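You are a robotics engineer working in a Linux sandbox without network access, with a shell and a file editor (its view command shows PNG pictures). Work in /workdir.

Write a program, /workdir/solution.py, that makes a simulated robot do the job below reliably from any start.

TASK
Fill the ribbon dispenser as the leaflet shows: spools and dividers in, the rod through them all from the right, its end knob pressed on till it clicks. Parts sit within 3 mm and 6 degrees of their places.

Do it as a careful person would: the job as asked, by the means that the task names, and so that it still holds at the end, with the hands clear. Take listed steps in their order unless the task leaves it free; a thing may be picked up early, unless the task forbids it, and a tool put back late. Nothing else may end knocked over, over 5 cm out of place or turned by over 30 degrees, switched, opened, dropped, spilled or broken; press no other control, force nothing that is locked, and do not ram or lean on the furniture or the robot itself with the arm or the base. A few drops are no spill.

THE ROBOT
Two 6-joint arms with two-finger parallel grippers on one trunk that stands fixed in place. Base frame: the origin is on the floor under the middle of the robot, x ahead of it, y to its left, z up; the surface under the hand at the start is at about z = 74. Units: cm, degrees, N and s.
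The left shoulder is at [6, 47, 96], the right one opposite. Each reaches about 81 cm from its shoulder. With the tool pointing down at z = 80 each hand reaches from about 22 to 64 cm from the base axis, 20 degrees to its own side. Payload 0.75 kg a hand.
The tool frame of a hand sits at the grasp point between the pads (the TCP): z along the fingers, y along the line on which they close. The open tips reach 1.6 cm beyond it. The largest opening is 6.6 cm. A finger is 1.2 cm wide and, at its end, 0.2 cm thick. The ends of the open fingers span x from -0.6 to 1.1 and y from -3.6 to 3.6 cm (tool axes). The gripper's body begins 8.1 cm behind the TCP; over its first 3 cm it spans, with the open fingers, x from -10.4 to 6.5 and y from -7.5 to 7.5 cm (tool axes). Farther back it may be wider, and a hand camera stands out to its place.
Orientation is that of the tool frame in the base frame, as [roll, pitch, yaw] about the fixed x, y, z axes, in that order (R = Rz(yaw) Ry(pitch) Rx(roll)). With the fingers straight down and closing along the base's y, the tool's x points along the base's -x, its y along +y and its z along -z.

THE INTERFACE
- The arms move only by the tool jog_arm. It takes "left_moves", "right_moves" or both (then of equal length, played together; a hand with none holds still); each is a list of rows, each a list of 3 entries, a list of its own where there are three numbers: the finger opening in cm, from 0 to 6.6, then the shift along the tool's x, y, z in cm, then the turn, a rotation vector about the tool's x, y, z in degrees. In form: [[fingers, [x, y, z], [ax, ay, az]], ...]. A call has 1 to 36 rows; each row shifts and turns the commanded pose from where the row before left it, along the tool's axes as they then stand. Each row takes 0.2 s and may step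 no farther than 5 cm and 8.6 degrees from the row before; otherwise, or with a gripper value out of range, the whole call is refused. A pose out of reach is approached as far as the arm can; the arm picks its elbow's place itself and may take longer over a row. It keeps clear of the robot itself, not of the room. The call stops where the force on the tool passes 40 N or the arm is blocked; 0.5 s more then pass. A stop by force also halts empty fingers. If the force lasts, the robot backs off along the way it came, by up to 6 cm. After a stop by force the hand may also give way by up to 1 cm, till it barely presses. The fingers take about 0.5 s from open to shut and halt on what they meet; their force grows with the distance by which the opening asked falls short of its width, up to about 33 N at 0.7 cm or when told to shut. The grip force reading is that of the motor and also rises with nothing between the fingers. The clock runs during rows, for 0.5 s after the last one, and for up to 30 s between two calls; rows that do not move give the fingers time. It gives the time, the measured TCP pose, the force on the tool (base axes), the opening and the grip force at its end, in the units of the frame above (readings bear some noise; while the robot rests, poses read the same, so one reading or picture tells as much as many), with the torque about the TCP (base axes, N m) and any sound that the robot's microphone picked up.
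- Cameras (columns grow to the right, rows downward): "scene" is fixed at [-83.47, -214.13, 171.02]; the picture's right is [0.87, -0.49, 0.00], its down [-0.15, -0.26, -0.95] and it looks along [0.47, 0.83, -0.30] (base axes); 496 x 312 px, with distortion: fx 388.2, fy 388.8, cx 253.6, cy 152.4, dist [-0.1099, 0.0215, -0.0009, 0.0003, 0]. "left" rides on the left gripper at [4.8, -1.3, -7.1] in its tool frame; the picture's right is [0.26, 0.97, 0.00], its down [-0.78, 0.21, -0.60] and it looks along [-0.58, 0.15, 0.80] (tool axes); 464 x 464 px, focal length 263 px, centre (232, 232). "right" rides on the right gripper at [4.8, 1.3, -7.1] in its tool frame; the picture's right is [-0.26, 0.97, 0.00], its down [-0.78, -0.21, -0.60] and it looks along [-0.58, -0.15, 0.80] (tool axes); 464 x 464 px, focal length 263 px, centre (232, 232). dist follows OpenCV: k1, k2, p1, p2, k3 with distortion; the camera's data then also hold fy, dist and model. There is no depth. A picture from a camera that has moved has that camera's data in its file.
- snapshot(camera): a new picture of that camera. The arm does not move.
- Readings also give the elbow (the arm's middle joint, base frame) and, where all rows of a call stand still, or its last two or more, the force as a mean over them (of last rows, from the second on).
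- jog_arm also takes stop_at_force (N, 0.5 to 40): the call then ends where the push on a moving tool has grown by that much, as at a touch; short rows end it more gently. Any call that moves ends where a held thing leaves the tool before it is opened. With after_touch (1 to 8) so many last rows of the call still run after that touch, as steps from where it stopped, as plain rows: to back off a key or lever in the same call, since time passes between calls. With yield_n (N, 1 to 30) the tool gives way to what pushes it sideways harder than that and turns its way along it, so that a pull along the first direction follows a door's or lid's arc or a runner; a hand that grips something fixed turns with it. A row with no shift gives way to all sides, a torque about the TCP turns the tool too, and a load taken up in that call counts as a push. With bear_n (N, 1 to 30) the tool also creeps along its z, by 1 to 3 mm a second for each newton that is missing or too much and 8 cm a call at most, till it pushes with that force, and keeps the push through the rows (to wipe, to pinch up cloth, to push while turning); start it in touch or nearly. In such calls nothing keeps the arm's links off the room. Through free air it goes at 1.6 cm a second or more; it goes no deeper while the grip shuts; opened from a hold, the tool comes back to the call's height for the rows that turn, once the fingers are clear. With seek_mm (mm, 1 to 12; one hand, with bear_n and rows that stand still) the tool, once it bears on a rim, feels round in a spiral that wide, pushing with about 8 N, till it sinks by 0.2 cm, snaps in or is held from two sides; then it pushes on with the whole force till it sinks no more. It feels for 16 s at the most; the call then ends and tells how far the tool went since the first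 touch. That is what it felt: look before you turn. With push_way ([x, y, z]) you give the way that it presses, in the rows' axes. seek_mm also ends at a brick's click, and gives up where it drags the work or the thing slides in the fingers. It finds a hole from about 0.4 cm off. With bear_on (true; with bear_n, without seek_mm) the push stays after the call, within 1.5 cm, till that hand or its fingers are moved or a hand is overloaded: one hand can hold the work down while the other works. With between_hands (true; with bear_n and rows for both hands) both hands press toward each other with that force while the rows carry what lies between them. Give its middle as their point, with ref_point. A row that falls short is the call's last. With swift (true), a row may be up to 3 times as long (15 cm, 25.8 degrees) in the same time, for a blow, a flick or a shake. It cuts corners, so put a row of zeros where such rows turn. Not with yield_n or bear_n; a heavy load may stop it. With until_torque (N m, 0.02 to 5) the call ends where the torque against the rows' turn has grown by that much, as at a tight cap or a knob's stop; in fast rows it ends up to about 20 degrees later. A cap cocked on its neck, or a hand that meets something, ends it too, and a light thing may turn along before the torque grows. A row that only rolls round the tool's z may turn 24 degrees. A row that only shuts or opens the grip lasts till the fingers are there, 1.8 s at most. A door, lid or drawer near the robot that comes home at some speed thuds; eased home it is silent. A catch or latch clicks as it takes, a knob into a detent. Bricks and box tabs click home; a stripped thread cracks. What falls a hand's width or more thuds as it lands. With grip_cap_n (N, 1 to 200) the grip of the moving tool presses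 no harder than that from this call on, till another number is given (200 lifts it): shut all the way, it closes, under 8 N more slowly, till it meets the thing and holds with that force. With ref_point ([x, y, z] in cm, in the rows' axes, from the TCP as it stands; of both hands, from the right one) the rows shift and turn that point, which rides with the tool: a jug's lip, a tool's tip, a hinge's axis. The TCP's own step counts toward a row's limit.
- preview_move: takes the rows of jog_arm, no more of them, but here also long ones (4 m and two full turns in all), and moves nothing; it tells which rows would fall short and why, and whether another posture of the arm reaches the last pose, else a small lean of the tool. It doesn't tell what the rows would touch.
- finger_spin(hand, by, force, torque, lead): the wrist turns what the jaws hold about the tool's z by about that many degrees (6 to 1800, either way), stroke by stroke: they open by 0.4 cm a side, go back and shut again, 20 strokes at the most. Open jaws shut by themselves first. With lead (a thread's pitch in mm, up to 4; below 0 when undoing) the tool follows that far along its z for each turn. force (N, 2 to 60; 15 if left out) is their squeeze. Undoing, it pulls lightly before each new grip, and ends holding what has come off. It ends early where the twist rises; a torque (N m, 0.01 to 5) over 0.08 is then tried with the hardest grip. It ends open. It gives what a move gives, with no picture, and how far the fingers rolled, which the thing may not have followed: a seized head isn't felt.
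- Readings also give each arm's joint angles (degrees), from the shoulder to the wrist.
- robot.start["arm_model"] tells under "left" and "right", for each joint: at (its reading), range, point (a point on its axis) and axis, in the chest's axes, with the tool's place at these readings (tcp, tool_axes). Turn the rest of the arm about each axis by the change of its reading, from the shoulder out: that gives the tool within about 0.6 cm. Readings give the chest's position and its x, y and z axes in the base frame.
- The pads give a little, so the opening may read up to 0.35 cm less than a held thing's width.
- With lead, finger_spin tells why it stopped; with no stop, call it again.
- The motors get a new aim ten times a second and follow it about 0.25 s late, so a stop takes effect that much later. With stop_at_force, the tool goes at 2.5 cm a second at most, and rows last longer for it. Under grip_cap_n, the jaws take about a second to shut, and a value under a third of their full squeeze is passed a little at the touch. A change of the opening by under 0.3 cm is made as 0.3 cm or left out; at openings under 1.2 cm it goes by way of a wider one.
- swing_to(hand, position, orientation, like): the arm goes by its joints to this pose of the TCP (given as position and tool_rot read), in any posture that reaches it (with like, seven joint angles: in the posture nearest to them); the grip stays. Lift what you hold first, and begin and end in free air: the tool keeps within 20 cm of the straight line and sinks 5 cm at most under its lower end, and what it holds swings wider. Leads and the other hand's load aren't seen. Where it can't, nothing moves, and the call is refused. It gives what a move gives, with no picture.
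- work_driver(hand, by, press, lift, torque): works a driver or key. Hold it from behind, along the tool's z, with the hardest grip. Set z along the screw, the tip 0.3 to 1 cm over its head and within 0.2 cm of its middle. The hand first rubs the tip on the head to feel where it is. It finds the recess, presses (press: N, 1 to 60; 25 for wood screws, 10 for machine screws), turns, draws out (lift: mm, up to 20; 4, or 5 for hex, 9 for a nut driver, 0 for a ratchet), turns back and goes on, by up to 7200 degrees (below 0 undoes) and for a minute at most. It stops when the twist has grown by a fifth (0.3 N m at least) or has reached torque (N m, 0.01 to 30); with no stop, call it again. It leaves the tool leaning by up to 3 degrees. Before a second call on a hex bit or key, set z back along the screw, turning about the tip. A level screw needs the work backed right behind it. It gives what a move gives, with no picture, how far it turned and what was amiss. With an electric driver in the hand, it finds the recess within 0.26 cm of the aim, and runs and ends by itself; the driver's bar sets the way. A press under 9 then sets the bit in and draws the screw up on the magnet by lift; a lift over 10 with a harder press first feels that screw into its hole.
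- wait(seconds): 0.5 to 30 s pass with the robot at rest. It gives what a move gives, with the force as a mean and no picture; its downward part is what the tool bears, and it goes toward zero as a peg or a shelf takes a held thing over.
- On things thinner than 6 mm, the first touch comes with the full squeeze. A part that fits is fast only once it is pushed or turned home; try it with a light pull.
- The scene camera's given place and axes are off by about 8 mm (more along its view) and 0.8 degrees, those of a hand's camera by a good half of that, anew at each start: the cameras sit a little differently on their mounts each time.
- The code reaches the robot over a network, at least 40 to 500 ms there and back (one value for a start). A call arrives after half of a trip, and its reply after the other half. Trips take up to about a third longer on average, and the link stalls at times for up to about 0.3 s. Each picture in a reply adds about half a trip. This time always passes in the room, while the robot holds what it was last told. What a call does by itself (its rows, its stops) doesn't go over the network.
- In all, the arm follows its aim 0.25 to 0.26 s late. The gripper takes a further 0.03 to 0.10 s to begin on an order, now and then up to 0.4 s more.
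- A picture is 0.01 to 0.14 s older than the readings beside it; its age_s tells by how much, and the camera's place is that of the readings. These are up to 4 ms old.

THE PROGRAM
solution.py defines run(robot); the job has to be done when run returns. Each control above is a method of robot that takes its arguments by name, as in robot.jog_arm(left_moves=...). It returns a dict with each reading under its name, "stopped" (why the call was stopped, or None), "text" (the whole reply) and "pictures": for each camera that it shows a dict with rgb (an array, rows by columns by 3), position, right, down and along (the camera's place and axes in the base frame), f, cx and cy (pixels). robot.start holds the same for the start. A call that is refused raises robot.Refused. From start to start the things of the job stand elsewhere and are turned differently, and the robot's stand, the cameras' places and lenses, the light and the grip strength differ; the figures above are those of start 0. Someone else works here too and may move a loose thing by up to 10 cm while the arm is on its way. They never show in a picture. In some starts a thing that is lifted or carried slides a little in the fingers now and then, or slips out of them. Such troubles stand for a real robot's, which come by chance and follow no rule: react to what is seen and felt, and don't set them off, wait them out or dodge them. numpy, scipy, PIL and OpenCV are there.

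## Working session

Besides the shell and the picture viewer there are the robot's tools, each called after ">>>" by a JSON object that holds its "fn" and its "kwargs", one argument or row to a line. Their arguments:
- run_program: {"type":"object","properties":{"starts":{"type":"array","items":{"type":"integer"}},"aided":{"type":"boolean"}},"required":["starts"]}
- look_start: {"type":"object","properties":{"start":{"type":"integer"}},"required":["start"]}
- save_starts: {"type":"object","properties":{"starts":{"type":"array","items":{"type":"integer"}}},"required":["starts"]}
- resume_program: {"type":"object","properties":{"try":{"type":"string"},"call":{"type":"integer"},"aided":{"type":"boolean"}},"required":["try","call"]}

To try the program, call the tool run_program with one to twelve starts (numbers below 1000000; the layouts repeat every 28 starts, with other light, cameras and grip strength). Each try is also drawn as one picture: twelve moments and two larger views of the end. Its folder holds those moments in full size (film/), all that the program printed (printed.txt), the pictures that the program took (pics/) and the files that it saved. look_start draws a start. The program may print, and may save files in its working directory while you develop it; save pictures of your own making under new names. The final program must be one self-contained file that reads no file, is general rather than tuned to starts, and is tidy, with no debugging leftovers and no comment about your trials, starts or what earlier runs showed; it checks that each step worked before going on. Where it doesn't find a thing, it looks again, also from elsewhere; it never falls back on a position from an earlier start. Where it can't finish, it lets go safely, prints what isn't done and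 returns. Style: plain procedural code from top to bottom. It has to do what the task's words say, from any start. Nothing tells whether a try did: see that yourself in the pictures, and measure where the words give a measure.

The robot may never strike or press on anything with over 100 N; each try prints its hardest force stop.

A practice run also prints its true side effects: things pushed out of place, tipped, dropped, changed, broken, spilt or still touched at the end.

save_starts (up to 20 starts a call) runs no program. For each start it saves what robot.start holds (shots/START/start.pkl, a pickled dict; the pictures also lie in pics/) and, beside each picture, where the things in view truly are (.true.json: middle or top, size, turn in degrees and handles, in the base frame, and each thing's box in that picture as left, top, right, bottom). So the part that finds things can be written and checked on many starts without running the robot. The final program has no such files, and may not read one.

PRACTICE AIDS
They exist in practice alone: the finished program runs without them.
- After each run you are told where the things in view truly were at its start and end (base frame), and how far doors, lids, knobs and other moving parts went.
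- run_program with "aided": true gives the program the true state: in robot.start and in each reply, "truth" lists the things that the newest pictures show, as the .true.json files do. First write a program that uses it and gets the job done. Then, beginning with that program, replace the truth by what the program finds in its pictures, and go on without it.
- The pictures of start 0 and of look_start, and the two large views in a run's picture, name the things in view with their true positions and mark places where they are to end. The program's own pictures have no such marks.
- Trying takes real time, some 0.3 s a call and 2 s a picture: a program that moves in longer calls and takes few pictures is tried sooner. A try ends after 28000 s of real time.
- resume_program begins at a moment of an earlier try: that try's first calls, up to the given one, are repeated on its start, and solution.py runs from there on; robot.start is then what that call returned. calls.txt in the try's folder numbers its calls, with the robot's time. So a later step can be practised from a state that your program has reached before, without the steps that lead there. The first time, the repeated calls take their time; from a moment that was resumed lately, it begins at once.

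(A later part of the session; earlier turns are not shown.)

View /workdir/v/a.png

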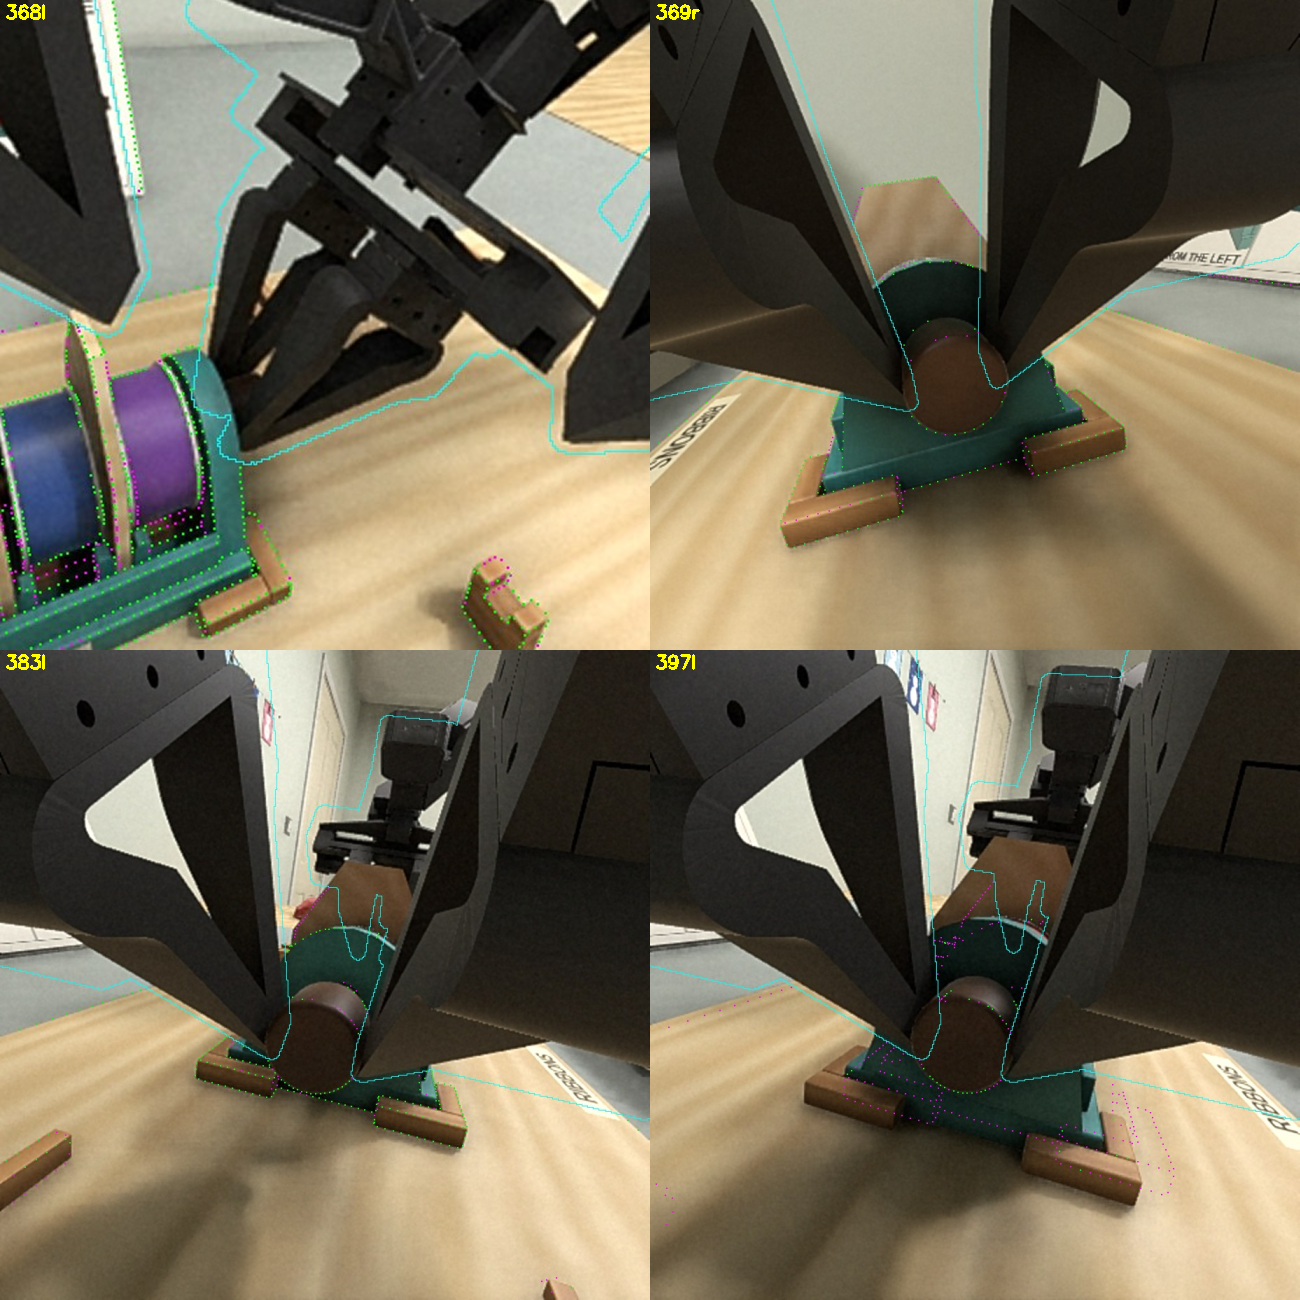

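```bash
cd /workdir && wc -l src/*.py dev/*.py && cat src/a_head.py src/b_model.py
```

```text
    84 src/a_head.py
   183 src/b_model.py
   282 src/c_fit.py
   299 src/d_arm.py
   212 src/e_see.py
    96 src/f_hand.py
    80 src/g_start.py
    50 src/h_divider.py
   149 src/i_spool.py
    71 src/j_rod.py
   120 dev/g0.py
    61 dev/hooks.py
    57 dev/m1.py
    27 dev/m2.py
    56 dev/m3.py
    14 dev/main.py
    27 dev/r1.py
    26 dev/r2.py
    16 dev/r3.py
     8 dev/res.py
    51 dev/sysid.py
    26 dev/t1.py
    14 dev/t10.py
    35 dev/t2.py
    36 dev/t3.py
    42 dev/t4.py
    33 dev/t5.py
    24 dev/t6.py
    20 dev/t7.py
    28 dev/t8.py
    27 dev/t9.py
    37 dev/util.py
  2291 total
"""Fill the ribbon dispenser: four dividers, five spools, the rod and its end knob.

All places are in the board's frame: origin under the middle of the holder, on top of the
board, x ahead, y to the left, z up, in cm. The hand cameras are located against a model of
the kit in every picture, and that corrects what the arms read.
"""
from functools import lru_cache
from itertools import product
from types import SimpleNamespace as Record

import cv2
import numpy as np
from scipy.spatial import ConvexHull
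from scipy.spatial.transform import Rotation

DEG = np.pi / 180
X, Y, Z = np.eye(3)


class Trouble(Exception):
    """A step that has not worked."""


class Dropped(Trouble):
    """A thing has left the fingers."""


# ---------------------------------------------------------------- poses

def turn(axis, degrees):
    return cv2.Rodrigues(np.asarray(axis, float) * (degrees * DEG))[0]


def pose(place=(0, 0, 0), axes=np.eye(3)):
    result = np.eye(4)
    result[:3, :3], result[:3, 3] = axes, place
    return result


def inverse(frame):
    return pose(-frame[:3, :3].T @ frame[:3, 3], frame[:3, :3].T)


def apply(frame, points):
    return np.asarray(points, float) @ frame[:3, :3].T + frame[:3, 3]


def shifted(frame, by):
    return pose(by) @ frame


def step_pose(step):
    """The pose made by a shift and a rotation vector (radians)."""
    return pose(step[:3], Rotation.from_rotvec(step[3:]).as_matrix())


def step_between(first, second):
    """Shift and rotation vector from one pose to another, in the axes of the first."""
    change = inverse(first) @ second
    return np.r_[change[:3, 3], Rotation.from_matrix(change[:3, :3]).as_rotvec()]


def blend(first, second, part):
    """The pose that lies this part of the straight way from one pose to another."""
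    return first @ step_pose(part * step_between(first, second))


def spread(shift, degrees):
    """Covariance of a pose from the standard deviations of its shift and turn."""
    return np.diag(np.r_[np.broadcast_to(shift, 3), np.broadcast_to(degrees, 3) * DEG] ** 2)


def length(vector):
    return np.linalg.norm(vector, axis=-1)


def unit(vector):
    return vector / (length(vector)[..., None] + 1e-12)


def angle_between(first, second):
    return np.arccos(np.clip(unit(first) @ unit(second), -1, 1)) / DEG


# ---------------------------------------------------------------- models of the things

SURFACE_Z = 74.0                # the table's top in the robot's frame
TABLE_Z = -0.9
AXIS_Z = 3.9                    # height of the rod's axis in the holder
FLOOR_Z = 1.2                   # the holder's floor
HALF_LENGTH = 8.7               # of the holder
SLOTS = (4.8, 1.6, -1.6, -4.8)
BAYS = {"red": 6.4, "yellow": 3.2, "green": 0.0, "blue": -3.2, "purple": -6.4}
RACK = [(8.8, y) for y in (-15.0, -19.5, -24.0, -28.5)]
CRADLES = [(7.5, 16), (7.5, 24), (7.5, 32), (-3, 24), (-3, 32)]
ROD_REST, KNOB_REST = (-9.1, -31, 2.0), (-7, 15.5, 1.36)
DIVIDER_HEIGHT = 7.8
SPOOL_RADIUS, SPOOL_HALF = 2.5, 1.1
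ROD_TIP = 19.8                  # from the middle of the rod's head
TIP = np.array([0.33, 0, 1.6])  # the middle of the fingertips in the tool's frame
MOST_FACES = 34

# logarithms of brightness, red / green and blue / green of an upward face, less those of white
COLOURS = {
    "teal": (-0.7, -0.5, 0.03), "brown": (-0.4, 0.23, -0.24), "board": (-0.2, 0.12, -0.18),
    "divider": (-0.35, 0.15, -0.25), "rod": (-0.6, 0.26, -0.28), "knob": (-0.95, 0.3, -0.21),
    "table": (-0.42, -0.03, 0.02), "white": (0.0, 0.0, 0.0), "finger": (-1.5, 0.0, 0.0),
    "hole": (-0.7, 0.0, 0.0), "red": (-0.7, 0.95, 0.04), "yellow": (-0.3, 0.18, -0.95),
    "green": (-0.8, -0.48, -0.35), "blue": (-0.65, -0.21, 0.47), "purple": (-0.5, 0.36, 0.62),
}
MATERIALS = list(COLOURS)
LOOKS = np.array(list(COLOURS.values()))


def box(x0, x1, y0, y1, z0, z1):
    return np.array([[x, y, z] for x in (x0, x1) for y in (y0, y1) for z in (z0, z1)], float)


def plate(outline, *ys):
    """Corners of an outline in x and z, repeated at each y."""
    return np.array([[x, y, z] for y in ys for x, z in outline], float)


def disc(radius, *ys, z=0.0, sides=32):
    angles = (np.arange(sides) + 0.5) * 2 * np.pi / sides
    return plate(np.c_[radius * np.cos(angles), z + radius * np.sin(angles)], *ys)


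def make_shape(solids, spacing=0.25):
    """Face planes and points along the edges of a list of (corners, material) convex solids."""
    planes, edges = [], []
    for number, (corners, _) in enumerate(solids):
        faces = []
        for face in ConvexHull(corners).equations:
            if not any(np.abs(face - known).max() < 1e-4 for known in faces):
                faces.append(face)
        faces = np.array(faces)
        planes.append(faces[np.arange(MOST_FACES) % len(faces)])
        on = (np.abs(corners @ faces[:, :3].T + faces[:, 3]) < 1e-5).astype(int)
        for i, j in zip(*np.nonzero(np.triu(on @ on.T >= 2, 1))):
            run = corners[j] - corners[i]
            if length(run) < 0.06:
                continue
            sides = faces[np.flatnonzero(on[i] & on[j])[:2], :3].ravel()
            count = max(1, int(length(run) / spacing / (3 if length(run) > 22 else 1)))
            edges += [np.r_[corners[i] + run * (k + 0.5) / count, unit(run), sides, number]
                      for k in range(count)]
    edges = np.array(edges)
    middles = np.array([(corners.min(0) + corners.max(0)) / 2 for corners, _ in solids])
    return Record(
        planes=np.array(planes), middles=middles,
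        halves=np.array([np.ptp(corners, axis=0) / 2 for corners, _ in solids]),
        radii=np.array([length(solid[0] - middle).max() for solid, middle in zip(solids, middles)]),
        materials=np.array([MATERIALS.index(material) for _, material in solids]),
        corners=np.vstack([corners for corners, _ in solids]),
        points=edges[:, :3], runs=edges[:, 3:6], sides=edges[:, 6:12].reshape(-1, 2, 3),
        owners=edges[:, 12].astype(int))


def holder_shape():
    angles = np.arange(15, 166, 15) * DEG
    end = [(3.4, FLOOR_Z), *zip(2.6 * np.cos(angles), AXIS_Z + 2.6 * np.sin(angles)), (-3.4, FLOOR_Z)]
    rib = ((0.25, FLOOR_Z), (0.25, 2.88), (0.4, 3.18), (0.75, 3.18), (0.75, FLOOR_Z))
    solids = [(box(-4, 4, -HALF_LENGTH, HALF_LENGTH, 0, FLOOR_Z), "teal")]
    for s in (1, -1):
        solids += [(plate(end, s * 7.7, s * HALF_LENGTH), "teal"),
                   (disc(0.7, s * 7.69, s * 8.71, z=AXIS_Z, sides=16), "hole"),
                   (box(s * 3.2, s * 3.6, -7.7, 7.7, FLOOR_Z, 2.36), "teal")]
        solids += [(box(s * 1.51, s * 2.0, max(y - 1.34, -7.7), min(y + 1.34, 7.7), FLOOR_Z, 1.89), "brown")
                   for y in BAYS.values()]
        solids += [(np.array([[s * x, slot + t * y, z] for x in (2.63, 3.18) for y, z in rib]), "teal")
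                   for slot in SLOTS for t in (1, -1)]
    return make_shape(solids)


def board_shape():
    blocks = [box(-10.25, -7.95, y - 0.5, y + 0.5, 0, 1.55) for y in (-15.05, -28.8)]
    for s in (1, -1):
        for t in (1, -1):
            blocks += [box(s * 1.9, s * 4.89, t * 8.82, t * 9.59, 0, 0.77),
                       box(s * 4.12, s * 4.89, t * 6.6, t * 8.82, 0, 0.77)]
        blocks += [box(x - 2, x + 2, y + s * 0.27, y + s * 0.85, 0, 1.35) for x, y in RACK]
        blocks += [box(x + s * 1.5, x + s * 2, y - 1.5, y + 1.5, 0, 0.68) for x, y in CRADLES]
        blocks += [box(-9.1 + s * 0.5, -9.1 + s * 1.15, y - 0.5, y + 0.5, 1.55, 2.17) for y in (-15.05, -28.8)]
        blocks += [box(-7 + s * 0.73, -7 + s * 1.22, 14, 17, 0, 0.4)]
    return make_shape([(box(-13, 13, -36, 36, TABLE_Z, 0), "board")] + [(block, "brown") for block in blocks])


def divider_shape():
    """Its origin is the middle of its foot; y runs through it."""
    outline = [(-3.1, 0), (3.1, 0), (3.1, 4.5), (1.2, DIVIDER_HEIGHT), (-1.2, DIVIDER_HEIGHT), (-3.1, 4.5)]
    hole = disc(0.8, -0.21, 0.21, z=AXIS_Z - FLOOR_Z, sides=16)
    return make_shape([(plate(outline, -0.2, 0.2), "divider"), (hole, "hole")], 0.15)


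@lru_cache(maxsize=None)
def spool_shape(colour):
    """Its origin is its middle; y is its axis, as for the rod and the knob."""
    return make_shape([
        (disc(SPOOL_RADIUS, 0.95, SPOOL_HALF), "white"), (disc(SPOOL_RADIUS, -0.95, -SPOOL_HALF), "white"),
        (disc(2.4, -0.95, 0.95), colour), (disc(1.82, -1.105, 1.105), colour),
        (disc(1.27, -1.11, 1.11), "white"), (disc(0.72, -1.115, 1.115, sides=16), "hole")], 0.15)


def rod_shape():
    shaft = np.r_[disc(0.45, 1, ROD_TIP - 0.55, sides=16), disc(0.19, ROD_TIP, sides=16)]
    return make_shape([(shaft, "rod"), (disc(1.2, -1, 1), "knob")], 0.15)


def knob_shape():
    """Its hole opens toward -y."""
    return make_shape([(disc(1.2, -1, 1), "knob"), (disc(0.6, -1.01, 0, sides=16), "hole")], 0.1)


def finger_corners(side, opening):
    """The wedge of one finger and the thicker root behind it, in the tool's frame."""
    wedge = np.r_[box(-0.17, 0.83, 0, 0.15, 1.6, 1.6)[::2], box(-1.97, 1.85, 0.49, 2.4, -3.5, -3.5)[::2]]
    root = np.r_[wedge[4:], box(-2.6, 2.9, 0.55, 2.6, -4.2, -4.2)[::2], box(-2.8, 2.9, 0.6, 2.8, -6.6, -6.6)[::2]]
    return [(part + [0, opening / 2, 0]) * [1, side, 1] for part in (wedge, root)]


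def hand_corners(sign, opening):
    """Fingers, rail, both cameras and wrist, in the tool's frame."""
    housing = [(-2.6, -11.4), (-8.8, -8.9), (-10.6, -11.6), (-6.5, -14.2), (-2.6, -13.2)]
    return [*finger_corners(1, opening), *finger_corners(-1, opening), box(-2.6, 2.6, -7.5, 7.5, -11, -7.4),
            box(2.6, 6.3, -1.1, 1.1, -9, -6.3) - 1.3 * sign * Y, plate(housing, -2.4, 2.4),
            box(-3.5, 3.5, -3.5, 3.5, -23.5, -11)]


@lru_cache(maxsize=None)
def hand_shape(sign, opening):
    return make_shape([(corners, "finger") for corners in hand_corners(sign, opening)], 0.4)


@lru_cache(maxsize=None)
def leaflet_shape():
    """Its origin is on the table, under the middle of the page's lower edge."""
    return make_shape([(plate([(0, 0.3), (13.2, 26.9), (19.3, 0.3)], -21, 21), "white")], 0.15)


def finger_shape(opening):
    shape = make_shape([(finger_corners(side, opening)[0], "finger") for side in (1, -1)], 0.1)
    ends = shape.points[:, 2] > -2.2
    for name in ("points", "runs", "sides", "owners"):
        setattr(shape, name, getattr(shape, name)[ends])
    return shape


def make_thing(name, shape, where, lost=False):
    return Record(name=name, shape=shape, pose=where, lost=lost)


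def gap(first, second, most=3.0):
    """The free distance between two things, or a little less; below zero where they overlap."""
    for one, other in ((first, second), (second, first)):
        shape, into = other.shape, inverse(other.pose) @ one.pose
        apart = length(np.maximum(np.abs(apply(into, one.shape.middles)[:, None] - shape.middles) - shape.halves, 0))
        close = apart < one.shape.radii[:, None] + most
        if not close.any():
            break
        points, solids = apply(into, one.shape.points[close.any(1)[one.shape.owners]]), np.flatnonzero(close.any(0))
        outside = (np.abs(points[:, None] - shape.middles[solids]) - shape.halves[solids]).max(2)
        point, solid = np.nonzero(outside < most)
        planes = shape.planes[solids[solid]]
        heights = np.einsum("nfk,nk->nf", planes[..., :3], points[point]) + planes[..., 3]
        most = heights.max(1).min(initial=most)
    return most
```

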